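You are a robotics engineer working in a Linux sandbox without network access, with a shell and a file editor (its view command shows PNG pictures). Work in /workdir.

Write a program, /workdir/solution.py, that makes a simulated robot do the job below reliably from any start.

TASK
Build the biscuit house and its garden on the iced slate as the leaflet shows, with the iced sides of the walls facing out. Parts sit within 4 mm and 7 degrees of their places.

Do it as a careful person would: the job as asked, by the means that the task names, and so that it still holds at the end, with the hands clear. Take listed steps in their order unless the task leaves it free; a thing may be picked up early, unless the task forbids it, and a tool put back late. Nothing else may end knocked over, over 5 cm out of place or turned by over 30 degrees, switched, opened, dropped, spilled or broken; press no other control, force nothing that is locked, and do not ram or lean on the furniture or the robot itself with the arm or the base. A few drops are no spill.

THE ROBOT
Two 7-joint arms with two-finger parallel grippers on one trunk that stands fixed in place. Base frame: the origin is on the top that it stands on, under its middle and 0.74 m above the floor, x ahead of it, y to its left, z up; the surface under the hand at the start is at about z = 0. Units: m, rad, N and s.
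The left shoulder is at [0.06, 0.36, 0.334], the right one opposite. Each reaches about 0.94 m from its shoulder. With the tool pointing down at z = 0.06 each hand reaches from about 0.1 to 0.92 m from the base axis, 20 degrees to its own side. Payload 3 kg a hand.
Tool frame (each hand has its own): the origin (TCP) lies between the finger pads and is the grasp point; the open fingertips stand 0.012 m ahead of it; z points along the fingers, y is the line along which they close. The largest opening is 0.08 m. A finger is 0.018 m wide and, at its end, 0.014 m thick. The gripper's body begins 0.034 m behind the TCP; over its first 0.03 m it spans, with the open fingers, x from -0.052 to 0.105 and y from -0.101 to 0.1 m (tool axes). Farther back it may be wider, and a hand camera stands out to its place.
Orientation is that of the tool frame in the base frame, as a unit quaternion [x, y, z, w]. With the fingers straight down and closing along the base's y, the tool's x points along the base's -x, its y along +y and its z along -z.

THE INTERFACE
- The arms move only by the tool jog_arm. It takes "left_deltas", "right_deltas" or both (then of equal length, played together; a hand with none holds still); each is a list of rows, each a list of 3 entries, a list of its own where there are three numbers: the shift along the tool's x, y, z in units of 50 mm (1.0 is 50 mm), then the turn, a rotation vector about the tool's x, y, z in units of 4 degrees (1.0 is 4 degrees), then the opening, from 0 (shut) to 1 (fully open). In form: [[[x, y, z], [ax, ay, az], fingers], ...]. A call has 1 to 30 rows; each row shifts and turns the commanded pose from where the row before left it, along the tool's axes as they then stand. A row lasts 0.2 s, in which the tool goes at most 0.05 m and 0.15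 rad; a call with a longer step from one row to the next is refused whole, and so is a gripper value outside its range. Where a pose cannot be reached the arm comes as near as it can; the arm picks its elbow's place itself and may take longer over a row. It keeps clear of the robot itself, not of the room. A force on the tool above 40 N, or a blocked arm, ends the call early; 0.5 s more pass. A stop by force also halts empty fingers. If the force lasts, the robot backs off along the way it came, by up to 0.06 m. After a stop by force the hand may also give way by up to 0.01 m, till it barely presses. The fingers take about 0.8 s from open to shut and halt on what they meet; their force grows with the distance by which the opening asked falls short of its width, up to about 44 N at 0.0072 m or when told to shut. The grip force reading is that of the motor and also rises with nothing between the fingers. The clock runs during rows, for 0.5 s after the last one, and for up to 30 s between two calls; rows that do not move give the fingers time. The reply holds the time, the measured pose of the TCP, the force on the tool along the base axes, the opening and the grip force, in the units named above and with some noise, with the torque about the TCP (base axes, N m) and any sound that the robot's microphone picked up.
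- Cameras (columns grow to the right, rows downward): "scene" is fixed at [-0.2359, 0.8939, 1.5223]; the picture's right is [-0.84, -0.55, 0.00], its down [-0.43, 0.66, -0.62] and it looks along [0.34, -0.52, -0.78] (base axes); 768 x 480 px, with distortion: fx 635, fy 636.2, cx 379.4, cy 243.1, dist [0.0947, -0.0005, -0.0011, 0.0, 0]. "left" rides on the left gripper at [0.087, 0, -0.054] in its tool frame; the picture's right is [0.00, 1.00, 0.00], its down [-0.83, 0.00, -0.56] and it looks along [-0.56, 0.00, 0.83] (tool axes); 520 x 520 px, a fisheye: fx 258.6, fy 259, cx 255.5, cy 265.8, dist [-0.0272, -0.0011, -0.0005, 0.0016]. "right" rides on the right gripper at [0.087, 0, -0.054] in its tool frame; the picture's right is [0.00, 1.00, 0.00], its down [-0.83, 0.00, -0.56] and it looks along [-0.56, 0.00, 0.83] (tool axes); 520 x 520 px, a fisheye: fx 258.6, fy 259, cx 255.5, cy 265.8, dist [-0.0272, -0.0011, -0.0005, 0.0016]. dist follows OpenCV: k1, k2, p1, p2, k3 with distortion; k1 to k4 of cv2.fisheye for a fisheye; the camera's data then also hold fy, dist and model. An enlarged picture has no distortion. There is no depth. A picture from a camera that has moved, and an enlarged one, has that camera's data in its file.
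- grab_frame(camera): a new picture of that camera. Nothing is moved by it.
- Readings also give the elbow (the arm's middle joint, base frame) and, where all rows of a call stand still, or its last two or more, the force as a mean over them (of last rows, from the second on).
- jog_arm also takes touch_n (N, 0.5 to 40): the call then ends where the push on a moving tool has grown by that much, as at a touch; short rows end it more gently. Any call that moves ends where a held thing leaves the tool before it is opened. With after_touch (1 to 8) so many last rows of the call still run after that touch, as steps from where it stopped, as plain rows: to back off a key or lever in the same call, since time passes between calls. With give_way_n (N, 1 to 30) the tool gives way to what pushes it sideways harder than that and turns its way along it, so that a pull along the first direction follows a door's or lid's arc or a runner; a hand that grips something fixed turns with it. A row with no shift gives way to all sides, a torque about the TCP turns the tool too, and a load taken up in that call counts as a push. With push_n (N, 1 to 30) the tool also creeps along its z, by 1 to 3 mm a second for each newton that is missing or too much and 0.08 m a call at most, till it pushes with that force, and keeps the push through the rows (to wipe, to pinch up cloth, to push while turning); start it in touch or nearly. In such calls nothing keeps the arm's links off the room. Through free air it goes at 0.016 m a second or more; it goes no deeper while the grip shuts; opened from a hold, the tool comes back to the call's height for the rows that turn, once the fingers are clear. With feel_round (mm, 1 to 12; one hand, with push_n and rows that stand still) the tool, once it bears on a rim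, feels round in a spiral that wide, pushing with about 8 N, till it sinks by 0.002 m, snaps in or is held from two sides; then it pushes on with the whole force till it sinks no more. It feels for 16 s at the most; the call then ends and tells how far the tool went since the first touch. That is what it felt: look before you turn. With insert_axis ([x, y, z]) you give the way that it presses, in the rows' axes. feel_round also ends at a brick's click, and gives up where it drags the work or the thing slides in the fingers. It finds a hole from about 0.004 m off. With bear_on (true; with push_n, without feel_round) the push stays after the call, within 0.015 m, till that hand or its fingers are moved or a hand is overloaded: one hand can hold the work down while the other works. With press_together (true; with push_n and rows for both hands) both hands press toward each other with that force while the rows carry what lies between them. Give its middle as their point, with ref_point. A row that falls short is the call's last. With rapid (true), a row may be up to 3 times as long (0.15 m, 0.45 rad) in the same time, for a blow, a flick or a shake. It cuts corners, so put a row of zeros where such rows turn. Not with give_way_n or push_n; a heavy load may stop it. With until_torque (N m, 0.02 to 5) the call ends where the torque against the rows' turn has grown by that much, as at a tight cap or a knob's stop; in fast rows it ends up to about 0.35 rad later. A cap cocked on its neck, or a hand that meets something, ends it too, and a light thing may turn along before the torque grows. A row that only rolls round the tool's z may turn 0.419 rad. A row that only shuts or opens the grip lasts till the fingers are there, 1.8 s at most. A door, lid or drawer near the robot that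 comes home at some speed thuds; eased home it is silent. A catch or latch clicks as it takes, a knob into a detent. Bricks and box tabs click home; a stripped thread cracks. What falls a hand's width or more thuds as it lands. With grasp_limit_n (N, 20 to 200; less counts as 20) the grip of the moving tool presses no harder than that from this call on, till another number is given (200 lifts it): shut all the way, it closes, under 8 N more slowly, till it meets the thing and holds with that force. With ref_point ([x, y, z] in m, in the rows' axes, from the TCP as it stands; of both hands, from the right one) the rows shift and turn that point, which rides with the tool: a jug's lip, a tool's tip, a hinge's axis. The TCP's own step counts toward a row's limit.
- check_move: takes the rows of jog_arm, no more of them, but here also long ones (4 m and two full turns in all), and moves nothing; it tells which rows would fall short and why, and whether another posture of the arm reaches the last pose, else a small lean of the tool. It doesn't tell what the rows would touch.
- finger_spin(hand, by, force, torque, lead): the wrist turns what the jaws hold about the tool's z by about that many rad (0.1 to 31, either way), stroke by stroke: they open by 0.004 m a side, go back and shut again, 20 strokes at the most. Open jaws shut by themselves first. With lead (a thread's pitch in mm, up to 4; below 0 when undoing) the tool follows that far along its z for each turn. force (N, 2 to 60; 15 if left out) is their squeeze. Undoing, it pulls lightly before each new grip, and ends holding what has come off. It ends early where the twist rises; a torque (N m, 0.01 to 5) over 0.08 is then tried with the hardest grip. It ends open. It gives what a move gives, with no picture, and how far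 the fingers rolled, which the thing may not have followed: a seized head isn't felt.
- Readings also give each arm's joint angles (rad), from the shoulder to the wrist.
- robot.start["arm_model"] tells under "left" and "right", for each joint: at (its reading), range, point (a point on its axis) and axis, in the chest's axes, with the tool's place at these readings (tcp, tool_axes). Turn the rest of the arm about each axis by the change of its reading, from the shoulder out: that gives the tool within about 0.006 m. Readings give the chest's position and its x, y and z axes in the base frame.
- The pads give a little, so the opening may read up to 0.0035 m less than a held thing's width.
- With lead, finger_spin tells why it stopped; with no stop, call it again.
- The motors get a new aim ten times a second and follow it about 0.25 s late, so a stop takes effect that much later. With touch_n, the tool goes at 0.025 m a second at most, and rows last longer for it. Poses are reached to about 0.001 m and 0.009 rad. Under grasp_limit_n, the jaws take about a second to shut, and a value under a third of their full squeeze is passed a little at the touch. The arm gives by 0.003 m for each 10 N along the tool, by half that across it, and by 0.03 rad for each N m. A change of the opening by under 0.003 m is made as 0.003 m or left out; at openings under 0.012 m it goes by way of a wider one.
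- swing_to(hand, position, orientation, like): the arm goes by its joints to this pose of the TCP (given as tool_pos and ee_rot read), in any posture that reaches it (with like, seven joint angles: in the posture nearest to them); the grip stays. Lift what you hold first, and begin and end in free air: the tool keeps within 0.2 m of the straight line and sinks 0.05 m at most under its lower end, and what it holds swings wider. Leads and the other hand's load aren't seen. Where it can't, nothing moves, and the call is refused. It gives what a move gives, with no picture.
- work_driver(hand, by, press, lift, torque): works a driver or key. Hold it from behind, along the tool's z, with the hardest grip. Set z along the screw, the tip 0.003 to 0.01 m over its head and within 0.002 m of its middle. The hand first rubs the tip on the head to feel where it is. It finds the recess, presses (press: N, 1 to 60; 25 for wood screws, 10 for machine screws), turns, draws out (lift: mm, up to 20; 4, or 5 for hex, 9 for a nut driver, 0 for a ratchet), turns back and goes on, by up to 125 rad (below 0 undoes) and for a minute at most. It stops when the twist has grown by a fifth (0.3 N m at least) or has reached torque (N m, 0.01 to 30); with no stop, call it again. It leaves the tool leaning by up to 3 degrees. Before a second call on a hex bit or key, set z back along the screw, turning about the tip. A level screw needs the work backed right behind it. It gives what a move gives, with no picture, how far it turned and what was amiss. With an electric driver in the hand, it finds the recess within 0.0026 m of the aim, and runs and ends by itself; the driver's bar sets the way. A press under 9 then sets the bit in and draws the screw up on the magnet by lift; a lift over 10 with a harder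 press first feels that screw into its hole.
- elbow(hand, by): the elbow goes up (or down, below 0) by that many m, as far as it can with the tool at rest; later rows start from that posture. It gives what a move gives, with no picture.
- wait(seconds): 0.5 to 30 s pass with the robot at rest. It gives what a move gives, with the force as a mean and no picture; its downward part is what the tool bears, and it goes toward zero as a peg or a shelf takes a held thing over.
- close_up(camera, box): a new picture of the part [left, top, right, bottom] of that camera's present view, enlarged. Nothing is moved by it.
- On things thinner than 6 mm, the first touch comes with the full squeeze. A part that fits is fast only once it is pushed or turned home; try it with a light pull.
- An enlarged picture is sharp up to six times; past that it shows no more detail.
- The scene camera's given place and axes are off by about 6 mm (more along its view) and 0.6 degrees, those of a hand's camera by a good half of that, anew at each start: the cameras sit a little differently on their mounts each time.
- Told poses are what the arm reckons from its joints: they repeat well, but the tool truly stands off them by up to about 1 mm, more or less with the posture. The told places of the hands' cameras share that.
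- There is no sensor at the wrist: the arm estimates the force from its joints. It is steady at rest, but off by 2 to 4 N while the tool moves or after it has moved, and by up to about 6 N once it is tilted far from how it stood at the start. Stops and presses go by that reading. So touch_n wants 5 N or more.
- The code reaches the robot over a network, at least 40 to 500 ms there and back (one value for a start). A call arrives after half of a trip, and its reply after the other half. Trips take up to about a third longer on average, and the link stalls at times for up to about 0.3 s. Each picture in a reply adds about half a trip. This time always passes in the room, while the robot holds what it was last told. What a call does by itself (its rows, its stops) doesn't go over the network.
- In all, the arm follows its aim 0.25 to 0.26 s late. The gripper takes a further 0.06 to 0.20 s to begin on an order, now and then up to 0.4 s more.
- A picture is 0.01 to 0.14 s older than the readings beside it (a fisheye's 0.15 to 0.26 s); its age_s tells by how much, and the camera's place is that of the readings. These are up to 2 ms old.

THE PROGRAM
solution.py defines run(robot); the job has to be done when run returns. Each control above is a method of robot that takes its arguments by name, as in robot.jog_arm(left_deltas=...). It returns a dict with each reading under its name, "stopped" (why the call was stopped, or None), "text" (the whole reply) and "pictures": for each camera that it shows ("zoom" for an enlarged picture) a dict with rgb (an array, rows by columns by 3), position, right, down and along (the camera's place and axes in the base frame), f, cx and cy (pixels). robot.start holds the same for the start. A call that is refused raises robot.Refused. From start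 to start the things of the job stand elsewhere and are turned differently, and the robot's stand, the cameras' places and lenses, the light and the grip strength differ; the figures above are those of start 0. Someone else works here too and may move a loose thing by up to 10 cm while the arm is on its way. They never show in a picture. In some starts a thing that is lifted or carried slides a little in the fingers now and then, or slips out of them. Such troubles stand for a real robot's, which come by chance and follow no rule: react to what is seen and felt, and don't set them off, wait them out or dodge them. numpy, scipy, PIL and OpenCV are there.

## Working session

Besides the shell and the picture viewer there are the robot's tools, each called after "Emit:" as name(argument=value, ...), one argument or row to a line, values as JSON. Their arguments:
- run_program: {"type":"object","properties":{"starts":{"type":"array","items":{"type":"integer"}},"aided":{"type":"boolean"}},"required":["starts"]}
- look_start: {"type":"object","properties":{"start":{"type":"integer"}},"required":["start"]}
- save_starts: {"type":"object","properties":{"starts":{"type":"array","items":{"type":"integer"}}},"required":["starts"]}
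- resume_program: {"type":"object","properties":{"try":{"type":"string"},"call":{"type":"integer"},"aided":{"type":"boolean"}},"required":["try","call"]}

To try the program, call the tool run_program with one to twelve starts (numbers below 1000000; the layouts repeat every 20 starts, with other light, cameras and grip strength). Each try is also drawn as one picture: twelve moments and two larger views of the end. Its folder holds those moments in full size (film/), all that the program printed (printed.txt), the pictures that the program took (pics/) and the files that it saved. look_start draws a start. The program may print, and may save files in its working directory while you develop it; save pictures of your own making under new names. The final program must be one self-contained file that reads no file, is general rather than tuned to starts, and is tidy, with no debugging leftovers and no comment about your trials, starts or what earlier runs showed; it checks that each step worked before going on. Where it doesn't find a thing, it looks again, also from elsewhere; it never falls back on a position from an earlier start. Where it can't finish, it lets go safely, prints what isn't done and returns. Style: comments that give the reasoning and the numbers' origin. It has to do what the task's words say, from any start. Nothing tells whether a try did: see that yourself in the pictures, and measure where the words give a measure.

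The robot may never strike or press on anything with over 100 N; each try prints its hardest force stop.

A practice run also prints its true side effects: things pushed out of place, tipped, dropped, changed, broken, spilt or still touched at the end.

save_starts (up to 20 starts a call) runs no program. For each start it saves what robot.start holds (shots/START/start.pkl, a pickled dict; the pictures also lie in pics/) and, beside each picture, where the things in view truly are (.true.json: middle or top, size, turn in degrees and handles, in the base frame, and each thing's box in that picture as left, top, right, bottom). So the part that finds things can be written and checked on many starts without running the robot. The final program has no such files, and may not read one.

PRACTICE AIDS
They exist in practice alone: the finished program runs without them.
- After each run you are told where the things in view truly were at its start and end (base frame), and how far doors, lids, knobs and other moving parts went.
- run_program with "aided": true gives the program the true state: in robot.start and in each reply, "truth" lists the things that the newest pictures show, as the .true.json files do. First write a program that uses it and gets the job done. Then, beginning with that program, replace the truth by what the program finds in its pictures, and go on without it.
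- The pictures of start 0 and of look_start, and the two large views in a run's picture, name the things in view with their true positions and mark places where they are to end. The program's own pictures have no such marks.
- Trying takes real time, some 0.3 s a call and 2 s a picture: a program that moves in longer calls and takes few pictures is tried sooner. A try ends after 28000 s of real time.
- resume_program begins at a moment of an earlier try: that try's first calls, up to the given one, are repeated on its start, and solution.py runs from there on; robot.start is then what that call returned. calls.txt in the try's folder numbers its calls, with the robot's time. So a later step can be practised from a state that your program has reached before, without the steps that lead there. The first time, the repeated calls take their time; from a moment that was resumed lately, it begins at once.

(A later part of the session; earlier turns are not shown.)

View /workdir/pics/m.png

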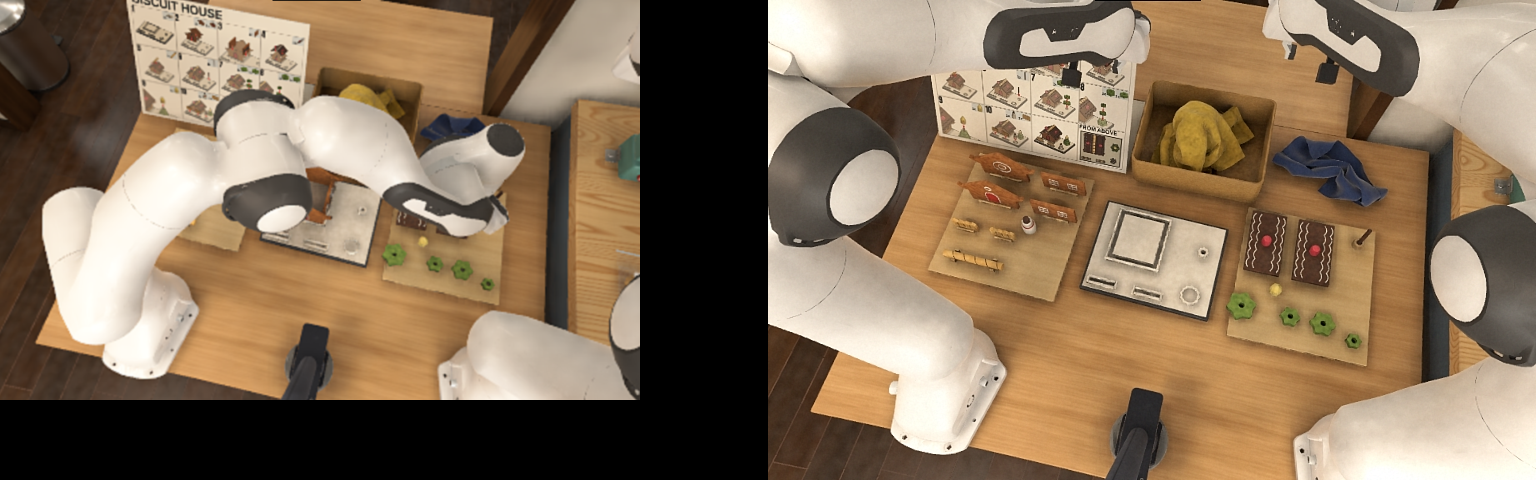

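```bash
cd /workdir; ls; ls src dev runs; wc -l src/*.py; cat src/a_head.py src/b_shapes.py
```

```text
dev
pics
runs
shots
solution.py
src
start0
dev:
base.py
cal6.npy
e1.py
e2.py
e3.py
e4.py
e5.py
e6.py
e7.py
hooks.py
kin.py
lib.py
mk.sh
mont.py
o1
o2
t1.py
t10.py
t11.py
t12.py
t13.py
t14.py
t15.py
t16.py
t17.py
t2.py
t20.py
t21.py
t22.py
t23.py
t24.py
t25.py
t3.py
t4.py
t5.py
t6.py
vis.py

runs:
002_start1
003_start0
004_start0
005_start0
006_start0
007_start0
008_start0
009_start0
009_start11
010_start13
010_start19
010_start34
010_start57
010_start62
010_start83
011_start3

src:
a_head.py
b_shapes.py
c_kin.py
d_view.py
e_arm.py
f_slate.py
g_parts.py
h_paths.py
i_grasps.py
j_looking.py
k_building.py
   93 src/a_head.py
  304 src/b_shapes.py
   99 src/c_kin.py
  142 src/d_view.py
  119 src/e_arm.py
  188 src/f_slate.py
  310 src/g_parts.py
  156 src/h_paths.py
  102 src/i_grasps.py
  214 src/j_looking.py
  215 src/k_building.py
 1942 total
"""Builds the biscuit house and its garden on the iced slate, in the leaflet's order.

The hand cameras are first calibrated on the slate. Every part is then found by its colour,
measured by fitting its outline, taken with a grasp that suits both its rack and its place,
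measured again in the fingers together with the slate, and lowered under a force guard.
Lengths are in m, angles in rad, poses are 4x4 matrices in the base frame.
"""
import functools
import itertools
import math
from math import pi, radians

import cv2
import numpy as np
from numpy.linalg import inv, norm
from scipy.optimize import least_squares
from scipy.spatial.transform import Rotation

HANDS = ("left", "right")
OTHER = {"left": "right", "right": "left"}
X, Y, Z = np.eye(3)


class Trouble(Exception):
    """A step did not work; the caller looks again and retries, or gives the part up."""


def note(*words):
    pass


keep = show = note


# ---------------------------------------------------------------- poses

def shift(x=0.0, y=0.0, z=0.0):
    T = np.eye(4)
    T[:3, 3] = x, y, z
    return T


def turn(rotvec):
    T = np.eye(4)
    T[:3, :3] = Rotation.from_rotvec(rotvec).as_matrix()
    return T


def planar(x, y, z, yaw=0.0):
    return shift(x, y, z) @ turn(yaw * Z)


def raised(pose, height):
    return shift(z=height) @ pose


def apply(T, points):
    return np.asarray(points, float) @ T[:3, :3].T + T[:3, 3]


def rotvec_of(T):
    return Rotation.from_matrix(T[:3, :3]).as_rotvec()


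def yaw_of(T):
    return math.atan2(T[1, 0], T[0, 0])


def unit(v):
    return v / (norm(v, axis=-1, keepdims=True) + 1e-12)


def tool_down(heading, lean=0.0):
    """Fingers down, the camera looking along `heading`; a lean above 0 tips the wrist that way."""
    return turn(heading * Z) @ turn((pi + lean) * Y)


def nudge(six):
    """The pose for a shift (first three numbers) and a rotation vector (last three)."""
    return shift(*six[:3]) @ turn(six[3:])


def blend(A, B, share):
    """The pose that lies so far on the straight way from A to B."""
    T = A @ turn(share * rotvec_of(inv(A) @ B))
    T[:3, 3] += share * (B[:3, 3] - A[:3, 3])
    return T


def apart(A, B):
    """Distance and angle between two poses."""
    return norm(A[:3, 3] - B[:3, 3]), norm(rotvec_of(inv(A) @ B))


# ---------------------------------------------------------------- solids, for clearance and sight

class Solids:
    """Boxes and upright cylinders: a pose, half sizes and a flag for round ones each."""

    def __init__(self, poses=(), halves=(), rounds=()):
        self.poses = np.reshape(poses, (-1, 4, 4))
        self.halves = np.reshape(halves, (-1, 3))
        self.rounds = np.array(rounds, bool)

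    def __add__(self, other):
        return Solids(np.r_[self.poses, other.poses], np.r_[self.halves, other.halves],
                      np.r_[self.rounds, other.rounds])

    def at(self, T):
        return Solids(T @ self.poses, self.halves, self.rounds)

    def only(self, keep):
        return Solids(self.poses[keep], self.halves[keep], self.rounds[keep])

    def near(self, point, reach):
        return self.only(self.distances(point[None])[:, 0] < reach)

    def beyond(self, point, reach):
        return self.only(self.distances(point[None])[:, 0] >= reach)

    def _local(self, points):
        return (points - self.poses[:, None, :3, 3]) @ self.poses[:, :3, :3]

    def distances(self, points):
        """Signed distance of every point (columns) from every solid (rows)."""
        local = np.abs(self._local(points))
        local[self.rounds, :, 0] = np.hypot(local[self.rounds, :, 0], local[self.rounds, :, 1])
        local[self.rounds, :, 1] = 0
        over = local - self.halves[:, None]
        x, y, z = over[..., 0], over[..., 1], over[..., 2]
        out = np.sqrt(np.maximum(x, 0) ** 2 + np.maximum(y, 0) ** 2 + np.maximum(z, 0) ** 2)
        return out + np.minimum(np.maximum(np.maximum(x, y), z), 0)

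    def distance(self, points):
        flat = np.reshape(points, (-1, 3))
        return self.distances(flat).min(0, initial=1.0).reshape(np.shape(points)[:-1])

    def hide(self, eye, points, grow=0.001):
        """Which points are hidden from the eye (slab test; the last 2 mm of a ray don't count)."""
        start = self._local(eye[None])
        step = self._local(points - 0.002 * unit(points - eye)) - start + 1e-12
        half = self.halves[:, None] + grow
        a, b = (-half - start) / step, (half - start) / step
        enter, leave = np.minimum(a, b).max(2), np.maximum(a, b).min(2)
        return ((enter < leave) & (enter < 1) & (leave > 0)).any(0)

    def skin(self, spacing):
        """Points all over the solids' faces."""
        out = []
        for T, half, is_round in zip(self.poses, self.halves, self.rounds):
            axes = [np.linspace(-1, 1, int(2 * h / spacing) + 2) for h in half]
            grid = np.stack(np.meshgrid(*axes), -1).reshape(-1, 3)
            grid = grid[np.abs(grid).max(1) > 0.999]
            if is_round:
                grid[:, :2] /= np.maximum(norm(grid[:, :2], axis=1, keepdims=True), 1)
            out.append(apply(T, grid * half))
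        return np.concatenate(out)


def box(x, y, z, is_round=False):
    """A box from its ranges; a single number r stands for -r to r."""
    spans = np.array([(-s, s) if np.isscalar(s) else sorted(s) for s in (x, y, z)], float)
    return Solids([shift(*spans.mean(1))], [np.diff(spans)[:, 0] / 2], [is_round])


def post(radius, z):
    return box(radius, radius, z, True)


def union(solids):
    return sum(solids, Solids())


# The hand in its tool frame, measured on one hand with the other's camera. It lies within the
# robot's data (body from 0.034 behind the TCP, x -0.052 to 0.105, y +-0.101).
PALM = box(0.024, 0.101, (-0.034, -0.055)) + box(0.031, 0.102, (-0.055, -0.100))
HAND_BODY = union([
    PALM,
    box((-0.053, -0.024), 0.019, (-0.042, -0.084)),                             # box on its back
    box((0.074, 0.110), 0.016, (-0.046, -0.084)),                               # camera
    box((0.030, 0.075), 0.010, (-0.066, -0.100)),                               # camera stalk
    box(0.046, 0.095, (-0.100, -0.150))])                                       # flange
PAD_MIDDLE, PAD_END = 0.0035, 0.012     # the pads run from -0.005 to 0.012 along the tool
MAX_GAP = 0.08


def fingers(gap):
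    """Both fingers: a pad 16 mm thick, then a shank that slants outwards."""
    steps = [(0.009, 0.0, 0.016, (-0.005, PAD_END)), (0.010, 0.008, 0.022, (-0.014, -0.005)),
             (0.011, 0.011, 0.027, (-0.034, -0.014))]
    return union(box(x, (side * (gap / 2 + a), side * (gap / 2 + b)), z)
                 for side in (1, -1) for x, a, b, z in steps)


BODY_SKIN = HAND_BODY.skin(0.009)
COARSE_BODY_SKIN = HAND_BODY.skin(0.035)


# ---------------------------------------------------------------- the parts

class Mesh:
    """Lofts (stacks of anticlockwise rings) with points along their edges, to predict outlines."""

    def __init__(self, lofts, spacing=0.002):
        self.faces = []
        for rings in map(np.array, lofts):
            self.faces += [rings[0][::-1], rings[-1]]
            for low, high in zip(rings, rings[1:]):
                self.faces += [np.array([low[i - 1], low[i], high[i], high[i - 1]])
                               for i in range(len(low))]
        edges = {}
        for face in self.faces:
            normal = unit(np.cross(face, np.roll(face, -1, 0)).sum(0))
            for a, b in zip(face, np.roll(face, -1, 0)):
                edges.setdefault(tuple(sorted([tuple(a), tuple(b)])), []).append(normal)
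        rows = []
        for (a, b), normals in edges.items():
            a, b = np.array(a), np.array(b)
            n = max(1, round(norm(b - a) / spacing))
            rows += [[a + (b - a) * (i + 0.5) / n, unit(b - a), *normals] for i in range(n)]
        self.points, self.tangents, self.normals_a, self.normals_b = np.swapaxes(rows, 0, 1)


def lathe(profile, section=(1.0,) * 24):
    """Rings for (radius, height) pairs; `section` scales the radius round the circle."""
    angles = np.arange(len(section)) * 2 * pi / len(section)
    ring = np.c_[np.cos(angles) * section, np.sin(angles) * section, 0 * angles]
    return [r * ring + z * Z for r, z in profile]


def slab(right_half, thickness):
    """An upright biscuit from the right half of its outline (x, z)."""
    outline = list(right_half) + [(-x, z) for x, z in reversed(right_half) if x > 0]
    return [[(x, y, z) for x, z in outline] for y in (thickness / 2, -thickness / 2)]


class Kind:
    """What is known of one sort of part. Its frame has the origin under its middle and z up;
    the icing of a wall or gable is on its -y side.

    grips: (heading, point between the pads, width there, cost). turns: the angles about its z that
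    leave it looking the same. leans: those of the tool, in degrees, that suit it. rack: what holds
    it on its board, at the height `rest`; a part without one may lie about anywhere.
    """

    def __init__(self, name, colours, lofts, solids, grips, turns, leans, rack=None, rest=0.010):
        self.name, self.colours, self.mesh, self.solids = name, colours, Mesh(lofts), solids
        self.grips, self.turns, self.leans = grips, turns, np.radians(leans)
        self.is_loose, self.is_round = rack is None, len(turns) > 6
        self.rack, self.rest = rack or Solids(), rest
        self.skin = solids.skin(0.012)
        self.middle = (self.mesh.points.max(0) + self.mesh.points.min(0)) / 2
        self.radius = norm(self.mesh.points - self.middle, axis=1).max()
        # It is looked for near its top, where neighbours hide least of it.
        self.slice = 0.008 if self.is_loose else 0.8 * self.mesh.points[:, 2].max()


def around(n):
    return np.arange(n) * 2 * pi / n


def grips(headings, height, width, x=0.0, cost=0.0):
    return [(h, np.array([x, 0.0, height]), width, cost + 10 * abs(x)) for h in headings]


def rails(half_length):
    return box(half_length, 0.009, (0, 0.008))


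# All sizes below were read off close-ups from several sides, to about 0.3 mm.
ROOF_PITCH = radians(35)
GABLE_OUTLINE = [(0.050, 0), (0.050, 0.036), (0.065, 0.0445), (0.0695, 0.051), (0.0655, 0.0545),
                 (0.0605, 0.048), (0.003, 0.088)]
GABLE_SOLIDS = union([box(0.050, 0.003, (0, 0.055)), box(0.0695, 0.003, (0.040, 0.0545))] + [
    box((0, side * 0.069), 0.003, (-0.030, 0)).at(shift(z=0.089) @ turn(side * ROOF_PITCH * Y))
    for side in (1, -1)])
FENCE_OUTLINE = [(0.025, 0)] + [(0.025 - 0.00625 * i, 0.032 if i % 2 else 0.027) for i in range(5)]
STAR_SECTION = (1.0, 0.925, 0.832, 0.795, 0.832, 0.925) * 6     # every 10 degrees, a point on +x
STAR_THICKNESS = 0.011
TIP_SECTION = (1.0, 0.88) * 8
ALONG_X = turn(pi / 2 * Y)
WIDE_LEANS, SMALL_LEANS = range(-30, 60, 10), range(-30, 40, 10)


def gable(name):
    return Kind(name, "biscuit", [slab(GABLE_OUTLINE, 0.006)], GABLE_SOLIDS,
                grips(around(2), 0.078, 0.006), [0.0], SMALL_LEANS, rails(0.03))


def star(name, radius):
    # It is best taken across two valleys, where flat pads centre it; else it may turn in the grip.
    askew = [a for i, a in enumerate(around(24)) if i % 4]
    return Kind(name, "green", [lathe([(radius, 0), (radius, STAR_THICKNESS)], STAR_SECTION)],
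                post(0.92 * radius, (0, STAR_THICKNESS)),
                grips(around(6), 0.0105, 1.73 * radius) + grips(askew, 0.0105, 1.97 * radius, cost=2.0),
                around(6), WIDE_LEANS)


DOOR_GABLE, WINDOW_GABLE = gable("door gable"), gable("round window gable")
WALL = Kind("wall", "biscuit", [slab([(0.046, 0), (0.046, 0.052)], 0.006)], box(0.046, 0.003, (0, 0.052)),
            grips(around(2), 0.046, 0.006), [0.0], SMALL_LEANS, rails(0.03))
ROOF = Kind("roof", "chocolate",
            [[[(0.035, -0.066, z), (0.035, 0.066, z), (-0.035, 0.066, z), (-0.035, -0.066, z)]
              for z in (0, 0.006)]],
            box(0.035, 0.066, (0, 0.006)) + post(0.009, (0.006, 0.026)),
            grips(around(8), 0.017, 0.018), around(2), (-30, -15, 0, 15, 30),
            box(0.035, 0.066, (-0.008, 0)), rest=0.018)
ROLL = Kind("wafer roll", "wafer",
            [[apply(shift(z=0.007) @ ALONG_X, r) for r in lathe([(0.007, -0.06), (0.007, 0.06)])]],
            post(0.007, (-0.06, 0.06)).at(shift(z=0.007) @ ALONG_X),
            [g for x in (0, -0.015, 0.015) for g in grips(around(2), 0.012, 0.014, x)], around(2), WIDE_LEANS,
            union(box(0.004, 0.013, (-0.007, 0.005)).at(shift(x)) for x in (-0.04, 0.04)), rest=0.017)
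STICK = Kind("chocolate stick", "chocolate", [lathe([(0.004, 0), (0.004, 0.071), (0.003, 0.072)])],
             post(0.004, (0, 0.072)), grips(around(12), 0.058, 0.008), around(12), SMALL_LEANS,
             post(0.011, (0, 0.015)))
STARS = [star("large star", 0.0285), star("medium star", 0.0235), star("small star", 0.0185),
         star("tiny star", 0.0135)]
TIP = Kind("meringue tip", "meringue",
           [lathe([(0.0103, 0), (0.0103, 0.016)], TIP_SECTION), lathe([(0.0095, 0.0161), (0.001, 0.033)])],
           post(0.010, (0, 0.020)) + post(0.006, (0.020, 0.033)),
           grips(around(16), 0.0105, 0.020), around(16), WIDE_LEANS)
SNOWMAN = Kind("snowman", "sugar red chocolate",
               [lathe([(0.0135, 0), (0.0135, 0.018), (0.011, 0.023), (0.010, 0.026), (0.010, 0.0365),
                       (0.0078, 0.040), (0.007, 0.0401), (0.006, 0.048)])],
               post(0.0135, (0, 0.024)) + post(0.010, (0.024, 0.040)) + post(0.007, (0.040, 0.048)),
               grips(around(12), 0.035, 0.020), around(12), WIDE_LEANS)
# A fence is taken by its ends: across its faces the palm would reach over the roof.
FENCE = Kind("fence", "wafer", [slab(FENCE_OUTLINE, 0.006)], box(0.025, 0.003, (0, 0.032)),
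             grips((pi / 2, -pi / 2), 0.0235, 0.050), around(2), range(-35, 40, 5), rails(0.018))

# The slate's frame: origin under its middle, x along its long side, the fences on its -y side.
SLATE_HALF, SLATE_TOP = (0.130, 0.100), 0.012
ICING_HALF, ICING_TOP = (0.125, 0.095), 0.015
HOUSE, FLOOR_HALF, RAIL_TOP = (-0.042, 0.026), (0.0428, 0.0463), 0.025
SOCKET, SOCKET_TOP, SOCKET_BORE = (0.090, 0.030), 0.028, 0.00435
RING, RING_TOP = (0.085, -0.062), 0.021
FENCE_SLOTS, FENCE_SLOT_HALF, FENCE_RAIL_TOP = [(-0.088, -0.080), (0.004, -0.080)], (0.0253, 0.0032), 0.023
SLATE_SOLIDS = union([box(*SLATE_HALF, (0, ICING_TOP)),
                      box(0.056, 0.059, (ICING_TOP, RAIL_TOP)).at(shift(*HOUSE)),
                      post(0.011, (ICING_TOP, SOCKET_TOP)).at(shift(*SOCKET)),
                      post(0.019, (ICING_TOP, RING_TOP)).at(shift(*RING))]
                     + [box(0.031, 0.009, (ICING_TOP, FENCE_RAIL_TOP)).at(shift(*s)) for s in FENCE_SLOTS])
BOARD_HALF, BOARD_TOP = (0.140, 0.130), 0.010


HOVER = 0.012       # a held part is measured so far above the mouth of its place
STICK_TOP = ICING_TOP + 0.072


class Place:
    """Where a part belongs on the slate, and its way there: it is measured at the first pose,
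    lined up 3 mm over the mouth, which lies `depth` above its seat, and let go `drop` above that."""

    def __init__(self, kind, pose, depth, drop=0.0003):
        self.kind, self.pose, self.part = kind, pose, None
        self.way = [raised(pose, height) for height in (depth + HOVER, depth + 0.003, drop)]


def wall_place(house, side):
    # A wall has only 0.5 mm of play between the gables, whose edges are 60 mm high there. So it
    # goes down between them askew, which leaves 3 mm, and is straightened over its groove.
    place = Place(WALL, house @ planar(side * 0.0466, 0, 0, side * pi / 2), RAIL_TOP - ICING_TOP)
    askew = house @ planar(side * 0.028, 0, 0, side * pi / 2 + radians(23))
    place.way[:1] = [raised(askew, 0.095), raised(askew, 0.020)]
    return place


def roof_place(house, side):
    # A roof's lower edge rests in the corner of the gables' hooks, which are 8 mm high. It comes
    # down 3 mm uphill of them, and is let go 1 mm from them and 1 mm above the gables.
    slope = house @ shift(side * 0.0605, 0, 0.048) @ turn(side * ROOF_PITCH * Y)
    place = Place(ROOF, slope @ shift(-side * 0.035), 0)
    place.way = [place.pose @ shift(-side * uphill, 0, above)
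                 for uphill, above in ((0.003, 0.018), (0.003, 0.004), (0.001, 0.001))]
    return place


def tree_place(kind, level):
    # The palm, 48 mm above a held star's underside, must stay 4 mm over the stick's top:
    # the lowest stars slide down the rest by themselves.
    seat = SOCKET_TOP + level * STAR_THICKNESS
    return Place(kind, shift(*SOCKET, seat), STICK_TOP - seat, max(0.0007, STICK_TOP - 0.044 - seat))


def leaflet():
    """The places in the order of the leaflet's steps 2 to 10 (step 1 is the slate itself)."""
    house, groove = shift(*HOUSE, ICING_TOP), RAIL_TOP - ICING_TOP
    return [[Place(WINDOW_GABLE, house @ planar(0, 0.0501, 0, pi), groove),
             Place(DOOR_GABLE, house @ planar(0, -0.0501, 0), groove)],
            [wall_place(house, side) for side in (1, -1)],
            [roof_place(house, side) for side in (1, -1)],
            # The roll lies in the notch between the roofs; the fingertips must stay above them.
            [Place(ROLL, house @ planar(0, 0, 0.0888, pi / 2), 0.005, 0.0025)],
            [Place(STICK, shift(*SOCKET, ICING_TOP), SOCKET_TOP - ICING_TOP)],
            *([tree_place(kind, level)] for level, kind in enumerate(STARS + [TIP])),
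            [Place(FENCE, shift(*slot, ICING_TOP), FENCE_RAIL_TOP - ICING_TOP) for slot in FENCE_SLOTS]
            + [Place(SNOWMAN, shift(*RING, ICING_TOP), RING_TOP - ICING_TOP)]]
```

```bash
cd /workdir; cat src/c_kin.py src/d_view.py src/e_arm.py
```

```text
# ---------------------------------------------------------------- the arms' kinematics

# Link vectors with all joints at zero, from robot.start["arm_model"]; the left arm counts its
# joints 1, 3, 5 and 7 the other way round.
UPPER_ARM, FOREARM, WRIST = np.array([[0.0825, 0, 0.316], [-0.0825, 0, 0.384], [-0.088, 0, 0.207]])
SENSE = {"left": np.array([-1, 1, -1, 1, -1, 1, -1.0]), "right": np.ones(7)}
# Spheres round the links: (frame, x, y, z, radius). Frames: 0 base, 1 shoulder, 2 upper arm,
# 3 elbow, 4 forearm (from the wrist), 5 wrist.
LINK_SPHERES = np.array([
    (0, 0, 0, -0.28, 0.085), (0, -0.07, 0, -0.28, 0.08), (0, 0, 0, -0.18, 0.065), (0, 0, 0, -0.09, 0.072),
    (1, 0, 0.07, 0, 0.06), (1, 0, -0.07, 0, 0.06),
    (2, 0, 0, 0.09, 0.07), (2, 0, 0, 0.17, 0.063), (2, 0.02, 0, 0.25, 0.065),
    (3, 0, 0.055, 0, 0.058), (3, 0, -0.055, 0, 0.058),
    (4, 0, 0, -0.29, 0.062), (4, 0, 0, -0.21, 0.062), (4, 0, 0.035, -0.11, 0.06), (4, 0, -0.035, -0.11, 0.06),
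    (4, 0, 0.07, 0, 0.055), (4, 0, -0.07, 0, 0.055),
    (5, 0, 0, 0, 0.056), (5, -0.088, 0, -0.02, 0.052), (5, -0.088, 0, 0.05, 0.048)])
RADII = LINK_SPHERES[:, 4]
TRUNK_LINKS, FOREARM_LINKS, WRIST_LINKS, MOVING_LINKS = slice(0, 9), slice(11, 13), slice(15, 20), slice(6, 20)
# The robot's camera mast between the arms: its clamp, its pole and its head.
MAST = union([box((-0.06, 0.08), 0.05, (0, 0.11)), post(0.03, (0, 0.9)).at(shift(-0.015)),
              box(0.12, 0.12, (0.82, 1.1))])


def spin(axis, angles):
    return Rotation.from_rotvec(np.reshape(angles, (-1, 1)) * axis).as_matrix()


class Kinematics:
    def __init__(self, hand, start):
        model = start["arm_model"][hand]
        self.sense = SENSE[hand]
        self.low, self.high = np.transpose(model["range"])
        self.shoulder = np.add(model["point"][0], start["chest position"])

    def forward(self, joints):
        """Tool poses and the centres of the link spheres, for one posture in each row."""
        q = (np.atleast_2d(joints) * self.sense).T
        R1 = spin(Z, q[0])
        R3 = R1 @ spin(Y, q[1]) @ spin(Z, q[2])
        R4 = R3 @ spin(Y, q[3])
        R5 = R4 @ spin(Z, q[4])
        R6 = R5 @ spin(Y, q[5])
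        elbow = self.shoulder + R3 @ UPPER_ARM
        wrist = elbow + R4 @ FOREARM
        tools = np.tile(np.eye(4), (len(R1), 1, 1))
        tools[:, :3, :3], tools[:, :3, 3] = R6 @ spin(Z, q[6]), wrist + R6 @ WRIST
        frames = [(spin(Z, 0 * q[0]), self.shoulder), (R1, self.shoulder), (R3, self.shoulder),
                  (R3, elbow), (R5, wrist), (R6, wrist)]
        spheres = [frames[int(s[0])][0] @ s[1:4] + frames[int(s[0])][1] for s in LINK_SPHERES]
        return tools, np.stack(spheres, 1)

    def postures(self, T, steps=140):
        """All postures that reach T. With joint 7 sampled, the other six follow in closed form:
        the wrist's distance gives joint 4, its direction in the hand 5 and 6, the rest 1 to 3."""
        q7 = np.linspace(self.low[6], self.high[6], steps) * self.sense[6]
        R6 = T[:3, :3] @ spin(Z, -q7)
        wrist = T[:3, 3] - R6 @ WRIST - self.shoulder
        cosine = ((wrist ** 2).sum(1) - UPPER_ARM @ UPPER_ARM - FOREARM @ FOREARM) \
            / (2 * norm(UPPER_ARM) * norm(FOREARM))
        q4 = np.arccos(np.clip(cosine, -1, 1)) + math.atan2(UPPER_ARM[0], UPPER_ARM[2]) \
            - math.atan2(FOREARM[0], FOREARM[2])
        in_forearm = -(UPPER_ARM @ spin(Y, q4) + FOREARM)
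        in_hand = -np.einsum("ni,nij->nj", wrist, R6)
        sine = -in_hand[:, 1] / in_forearm[:, 0]
        solvable = (np.abs(cosine) < 1) & (np.abs(sine) < 1)
        first = np.arcsin(np.clip(sine, -1, 1))
        found = []
        for q5 in (first, np.copysign(pi, first) - first):
            q6 = np.arctan2(in_forearm[:, 0] * np.cos(q5), in_forearm[:, 2]) \
                - np.arctan2(in_hand[:, 0], in_hand[:, 2])
            q6 = (q6 + pi / 2) % (2 * pi) - pi / 2
            R3 = R6 @ spin(Y, -q6) @ spin(Z, -q5) @ spin(Y, -q4)
            for s in (1, -1):
                found.append(np.stack([np.arctan2(s * R3[:, 1, 2], s * R3[:, 0, 2]),
                                       s * np.arccos(np.clip(R3[:, 2, 2], -1, 1)),
                                       np.arctan2(s * R3[:, 2, 1], -s * R3[:, 2, 0]),
                                       q4, q5, q6, q7], 1)[solvable])
        found = np.concatenate(found) * self.sense
        return found[self.slack(found) > 0]

    def slack(self, joints):
        """How far each posture is from the nearest joint stop."""
        return np.minimum(joints - self.low, self.high - joints).min(-1)

    def self_clearance(self, tools, spheres):
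        """How far hand and wrist stay from the same arm's column, upper arm and forearm."""
        skin = COARSE_BODY_SKIN @ np.swapaxes(tools[:, :3, :3], 1, 2) + tools[:, None, :3, 3]
        return np.min([gap_between(skin, 0.0, spheres[:, TRUNK_LINKS], RADII[TRUNK_LINKS]),
                       gap_between(skin, 0.0, spheres[:, FOREARM_LINKS], RADII[FOREARM_LINKS]),
                       gap_between(spheres[:, WRIST_LINKS], RADII[WRIST_LINKS, None],
                                   spheres[:, TRUNK_LINKS], RADII[TRUNK_LINKS])], 0)


def gap_between(a, radii_a, b, radii_b):
    """The least gap between two sets of spheres, for each posture."""
    square = (a ** 2).sum(-1)[..., None] + (b ** 2).sum(-1)[..., None, :] - 2 * a @ np.swapaxes(b, -1, -2)
    return (np.sqrt(np.maximum(square, 0)) - radii_a - radii_b).min((-1, -2))


# ---------------------------------------------------------------- pictures

IMAGE_CIRCLE = 270      # px; the fisheye's picture is black beyond about 285
FISHEYE_OFFSET = (-0.4, -0.13)      # px; by this much it differs from its own enlargements

# Colours with the icing taken as white: log(R/G), log(G/B) and log(G), then the spread of each.
# They were measured on the parts and the bench under several lights, and hardly differ between those.
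COLOURS = {"biscuit": ((0.44, 0.49, -0.8), (0.06, 0.08, 0.5)),
           "wafer": ((0.22, 0.47, -0.4), (0.05, 0.05, 0.4)),
           "chocolate": ((0.31, 0.18, -1.4), (0.07, 0.08, 0.35)),
           "green": ((-0.22, 0.67, -0.7), (0.08, 0.16, 0.6)),
           "meringue": ((0.08, 0.53, -0.4), (0.04, 0.09, 0.5)),
           "sugar": ((0.02, 0.04, -0.3), (0.07, 0.06, 0.45)),
           "red": ((1.0, -0.02, -1.2), (0.3, 0.12, 0.6)),
           "board": ((0.155, 0.28, -0.5), (0.035, 0.04, 0.5)),
           "table": ((0.24, 0.33, -0.6), (0.035, 0.045, 0.5))}


class Lens:
    """A hand camera's projection: the fisheye, or the plain pinhole of an enlarged picture."""

    def __init__(self, picture):
        self.focal = np.array([picture["f"], picture.get("fy", picture["f"])])
        self.centre = np.array([picture["cx"], picture["cy"]])
        self.size = np.array(picture["rgb"].shape[1::-1])
        self.bend = None
        if picture.get("model") == "fisheye":
            self.bend = np.r_[picture["dist"][::-1], 1]
            self.centre += FISHEYE_OFFSET

    def project(self, local):
        if self.bend is None:
            return self.centre + self.focal * local[..., :2] / np.maximum(local[..., 2:], 1e-3)
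        side = norm(local[..., :2], axis=-1, keepdims=True) + 1e-12
        angle = np.arctan2(side, local[..., 2:])
        return self.centre + self.focal * local[..., :2] * angle * np.polyval(self.bend, angle ** 2) / side

    def rays(self, pixels):
        flat = (pixels - self.centre) / self.focal
        if self.bend is None:
            return unit(np.concatenate([flat, np.ones_like(flat[..., :1])], -1))
        angle = bent = norm(flat, axis=-1, keepdims=True)
        for _ in range(5):
            angle = bent / np.polyval(self.bend, angle ** 2)
        return np.concatenate([unit(flat) * np.sin(angle), np.cos(angle)], -1)

    def covers(self, pixels, margin=2):
        inside = ((pixels > margin) & (pixels < self.size - 1 - margin)).all(-1)
        return inside if self.bend is None else inside & (norm(pixels - self.centre, axis=-1) < IMAGE_CIRCLE)


def camera_pose(picture):
    T = shift(*picture["position"])
    T[:3, :3] = Rotation.from_matrix(np.c_[picture["right"], picture["down"], picture["along"]]).as_matrix()
    return T


def sample(image, pixels):
    """The image at these pixels, interpolated. (OpenCV takes 32767 points a row at most.)"""
    flat = np.float32(pixels).reshape(-1, 2)
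    rows = np.resize(flat, (len(flat) // 4096 + 1, 4096, 2))
    values = cv2.remap(image, rows, None, cv2.INTER_LINEAR, borderMode=cv2.BORDER_REPLICATE)
    return values.reshape(-1, *image.shape[2:])[:len(flat)].reshape(pixels.shape[:-1] + image.shape[2:])


class View:
    """A picture with its camera, and the robot's own bodies as they stood when it was taken."""

    def __init__(self, picture, eye, robot_bodies):
        self.rgb, self.lens, self.eye, self.robot_bodies = picture["rgb"], Lens(picture), eye, robot_bodies
        self.told = camera_pose(picture)
        self.tool = self.told @ inv(eye.mount)

    @property
    def camera(self):
        return self.told @ self.eye.correction

    @property
    def position(self):
        return self.camera[:3, 3]

    def open_pixels(self):
        """1 where the picture shows the room, 0 where the robot is in the way."""
        coarse = np.stack(np.meshgrid(*(np.arange(2.5, n, 6) for n in self.lens.size)), -1)
        rays = self.lens.rays(coarse.reshape(-1, 2)) @ self.camera[:3, :3].T
        ends = self.position + rays * np.minimum(1, self.position[2] / np.maximum(-rays[:, 2:], 1e-3))
        hidden = self.robot_bodies.hide(self.position, ends, 0.002).reshape(coarse.shape[:2])
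        return np.float32(np.kron(~hidden, np.ones((6, 6))))

    def colour_odds(self):
        """For each colour, how likely each pixel is to be of it rather than of any other."""
        smooth = cv2.GaussianBlur(np.float32(self.rgb), (0, 0), 0.7)
        r, g, b = cv2.split(np.log((smooth + 2) / self.eye.white))
        tints = cv2.merge([r - g, g - b, g])
        burnt = smooth[..., [0, 1, 1]] > 249       # there the true numbers may be any amount higher
        density = {}
        for name, (mean, spread) in COLOURS.items():
            off = (tints - np.float32(mean)) / np.float32(spread)
            off[burnt & (off < 0)] *= 0.3
            density[name] = np.exp(-0.5 * np.einsum("ijk,ijk->ij", off, off)) / np.float32(np.prod(spread))
        total = sum(density.values()) + 15      # the rest: a colour that is none of these
        yellow = density["wafer"] + density["meringue"]
        for name in ("wafer", "meringue"):      # only their red tells these two apart
            density[name] = np.where(burnt[..., 0], yellow, density[name])
        return {name: np.uint8(255 * d / total) for name, d in density.items()}

    def likeness(self, colours):
        return sum(np.float32(self.colour_odds[name]) for name in colours.split()) / 255

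    def project(self, points):
        camera = self.camera
        return self.lens.project((points - camera[:3, 3]) @ camera[:3, :3])

    def is_open(self, pixels):
        return self.lens.covers(pixels) & (sample(self.open_pixels, pixels) > 0.5)

    def pixel_size(self, point):
        """What one pixel measures at that point."""
        return norm(point - self.position) / self.lens.focal[0]

    def sees(self, points, solids=Solids()):
        return self.lens.covers(self.project(points)) & ~(self.robot_bodies + solids).hide(self.position, points)


class Eye:
    """A hand camera: where it is said to sit on the tool, and what calibration adds to that."""

    def __init__(self, picture, tool):
        self.lens, self.mount = Lens(picture), inv(tool) @ camera_pose(picture)
        self.correction = np.eye(4)
        self.white = np.ones(3, np.float32)

    def box_round(self, points, tool):
        """The square of the fisheye's picture that holds these points; 90 px is the sharpest."""
        pixels = self.lens.project(apply(inv(tool @ self.mount @ self.correction), points))
        low, high = pixels.min(0), pixels.max(0)
        half = np.clip((high - low).max() / 2 + 4, 45, self.lens.size.min() / 2)
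        middle = np.clip((low + high) / 2, half, self.lens.size - half)
        return [int(v) for v in np.r_[middle - half, middle + half]]

# ---------------------------------------------------------------- the robot's controls

ROW_SHIFT, ROW_TURN = 0.05, radians(4)      # the units of jog_arm's rows
FAST, SLOW, CREEP = 0.03, 0.004, 0.001      # m per row of 0.2 s
GUARD = 7.0         # N; the force reading wanders by up to 4 N while the arm moves
GRIP_FORCE = 20     # N; the gentlest grip there is, as everything here is food


class Arm:
    """One arm's state and its moves. Moves are made relative to the measured pose, which takes
    out the offset of about 1 mm between the commanded pose and the reached one."""

    def __init__(self, hand, robot, arms):
        self.hand, self.robot, self.arms = hand, robot, arms
        self.kinematics = Kinematics(hand, robot.start)
        self.side = np.sign(self.kinematics.shoulder[1])
        self.read(robot.start)
        self.eye = Eye(robot.start["pictures"][hand], self.pose)
        self.opening = self.gap
        self.load = None        # the part in the fingers
        self.grasp = None       # the tool's pose in that part's frame
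        self.held_gap = None    # what the fingers read when they took it

    @property
    def other(self):
        return self.arms[OTHER[self.hand]]

    def read(self, reply):
        if self.hand + "_tool_pos" in reply:
            self.pose = shift(*reply[self.hand + "_tool_pos"])
            self.pose[:3, :3] = Rotation.from_quat(reply[self.hand + "_ee_rot"]).as_matrix()
            self.joints = np.array(reply[self.hand + "_joint angles"], float)
            self.gap = float(reply[self.hand + "_finger_gap"])

    def call(self, control, **arguments):
        reply = getattr(self.robot, control)(**arguments)
        for arm in self.arms.values():
            arm.read(reply)
        return reply

    def bodies(self, joints=None):
        """Hand and links as solids; a link's sphere becomes a cube a little smaller than it."""
        tools, spheres = self.kinematics.forward(self.joints if joints is None else joints)
        links = Solids([shift(*c) for c in spheres[0]], np.outer(0.9 * RADII, np.ones(3)), 0 * RADII)
        return (HAND_BODY + fingers(self.gap)).at(tools[0]) + links

    def rows(self, poses, pace):
        """Rows along straight pieces through these poses; a turn counts with a lever of 0.1 m."""
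        rows, last = [], self.pose
        for start, end in zip([self.pose] + poses, poses):
            length, angle = apart(start, end)
            count = math.ceil(max(length / pace, angle / min(10 * pace, 0.14), 1e-6))
            for i in range(1, count + 1):
                pose = blend(start, end, i / count)
                step, last = inv(last) @ pose, pose
                rows.append([(step[:3, 3] / ROW_SHIFT).tolist(), (rotvec_of(step) / ROW_TURN).tolist(),
                             self.opening / MAX_GAP])
        return rows

    def can_reach(self, *poses):
        rows = self.rows(list(poses), FAST)[:30]
        return "fall short" not in self.call("check_move", **{self.hand + "_deltas": rows})["text"]

    def move(self, *poses, pace=FAST, guard=None):
        """Goes through the poses; tells whether it got to the last one without being stopped."""
        rows = self.rows(list(poses), pace)
        options = {"touch_n": guard} if guard else {}
        for first in range(0, len(rows), 30):
            reply = self.call("jog_arm", **{self.hand + "_deltas": rows[first:first + 30]}, **options)
            if reply["stopped"]:
                note("stopped", self.hand, reply["stopped"], np.round(self.pose[:3, 3] - poses[-1][:3, 3], 4))
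                return False
        length, angle = apart(self.pose, poses[-1])
        return length < 0.006 and angle < radians(3)

    def settle(self, pose, within=0.0003):
        """Removes what is left of the error; the joints stick and slip by about 0.3 mm."""
        for _ in range(4):
            length, angle = apart(self.pose, pose)
            if length < within and angle < radians(0.25):
                break
            self.move(pose, pace=SLOW)

    def swing(self, joints):
        """Goes to a posture by the joints; tells whether it arrived."""
        pose = self.kinematics.forward(joints)[0][0]
        try:
            self.call("swing_to", hand=self.hand, position=pose[:3, 3].tolist(), like=joints.tolist(),
                      orientation=Rotation.from_matrix(pose[:3, :3]).as_quat().tolist())
        except self.robot.Refused as refusal:
            note("refused", refusal)
            return False
        return apart(self.pose, pose)[0] < 0.01

    def rest(self):
        """After a swing the arm still creeps by up to 1 mm for half a second."""
        self.call("wait", seconds=0.5)

    def set_fingers(self, opening):
        self.opening = float(np.clip(opening, 0, MAX_GAP))
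        still = [[0, 0, 0], [0, 0, 0], self.opening / MAX_GAP]
        self.call("jog_arm", **{self.hand + "_deltas": [still] * 4}, grasp_limit_n=GRIP_FORCE)

    def open_wide(self):
        """Takes the fingers out of the middle of the camera's picture."""
        if self.opening < MAX_GAP:
            self.set_fingers(MAX_GAP)

    def snap(self, points=None):
        """A picture, enlarged to these points unless they fill most of the fisheye anyway."""
        box = None if points is None else self.eye.box_round(points, self.pose)
        if box is None or box[2] - box[0] > 360:
            picture = self.call("grab_frame", camera=self.hand)["pictures"][self.hand]
        else:
            picture = self.call("close_up", camera=self.hand, box=box)["pictures"]["zoom"]
        own_hand = (PALM + fingers(self.gap)).at(self.pose)
        return View(picture, self.eye, own_hand + self.bodies().beyond(self.pose[:3, 3], 0.25) + MAST
                    + self.other.bodies())
```

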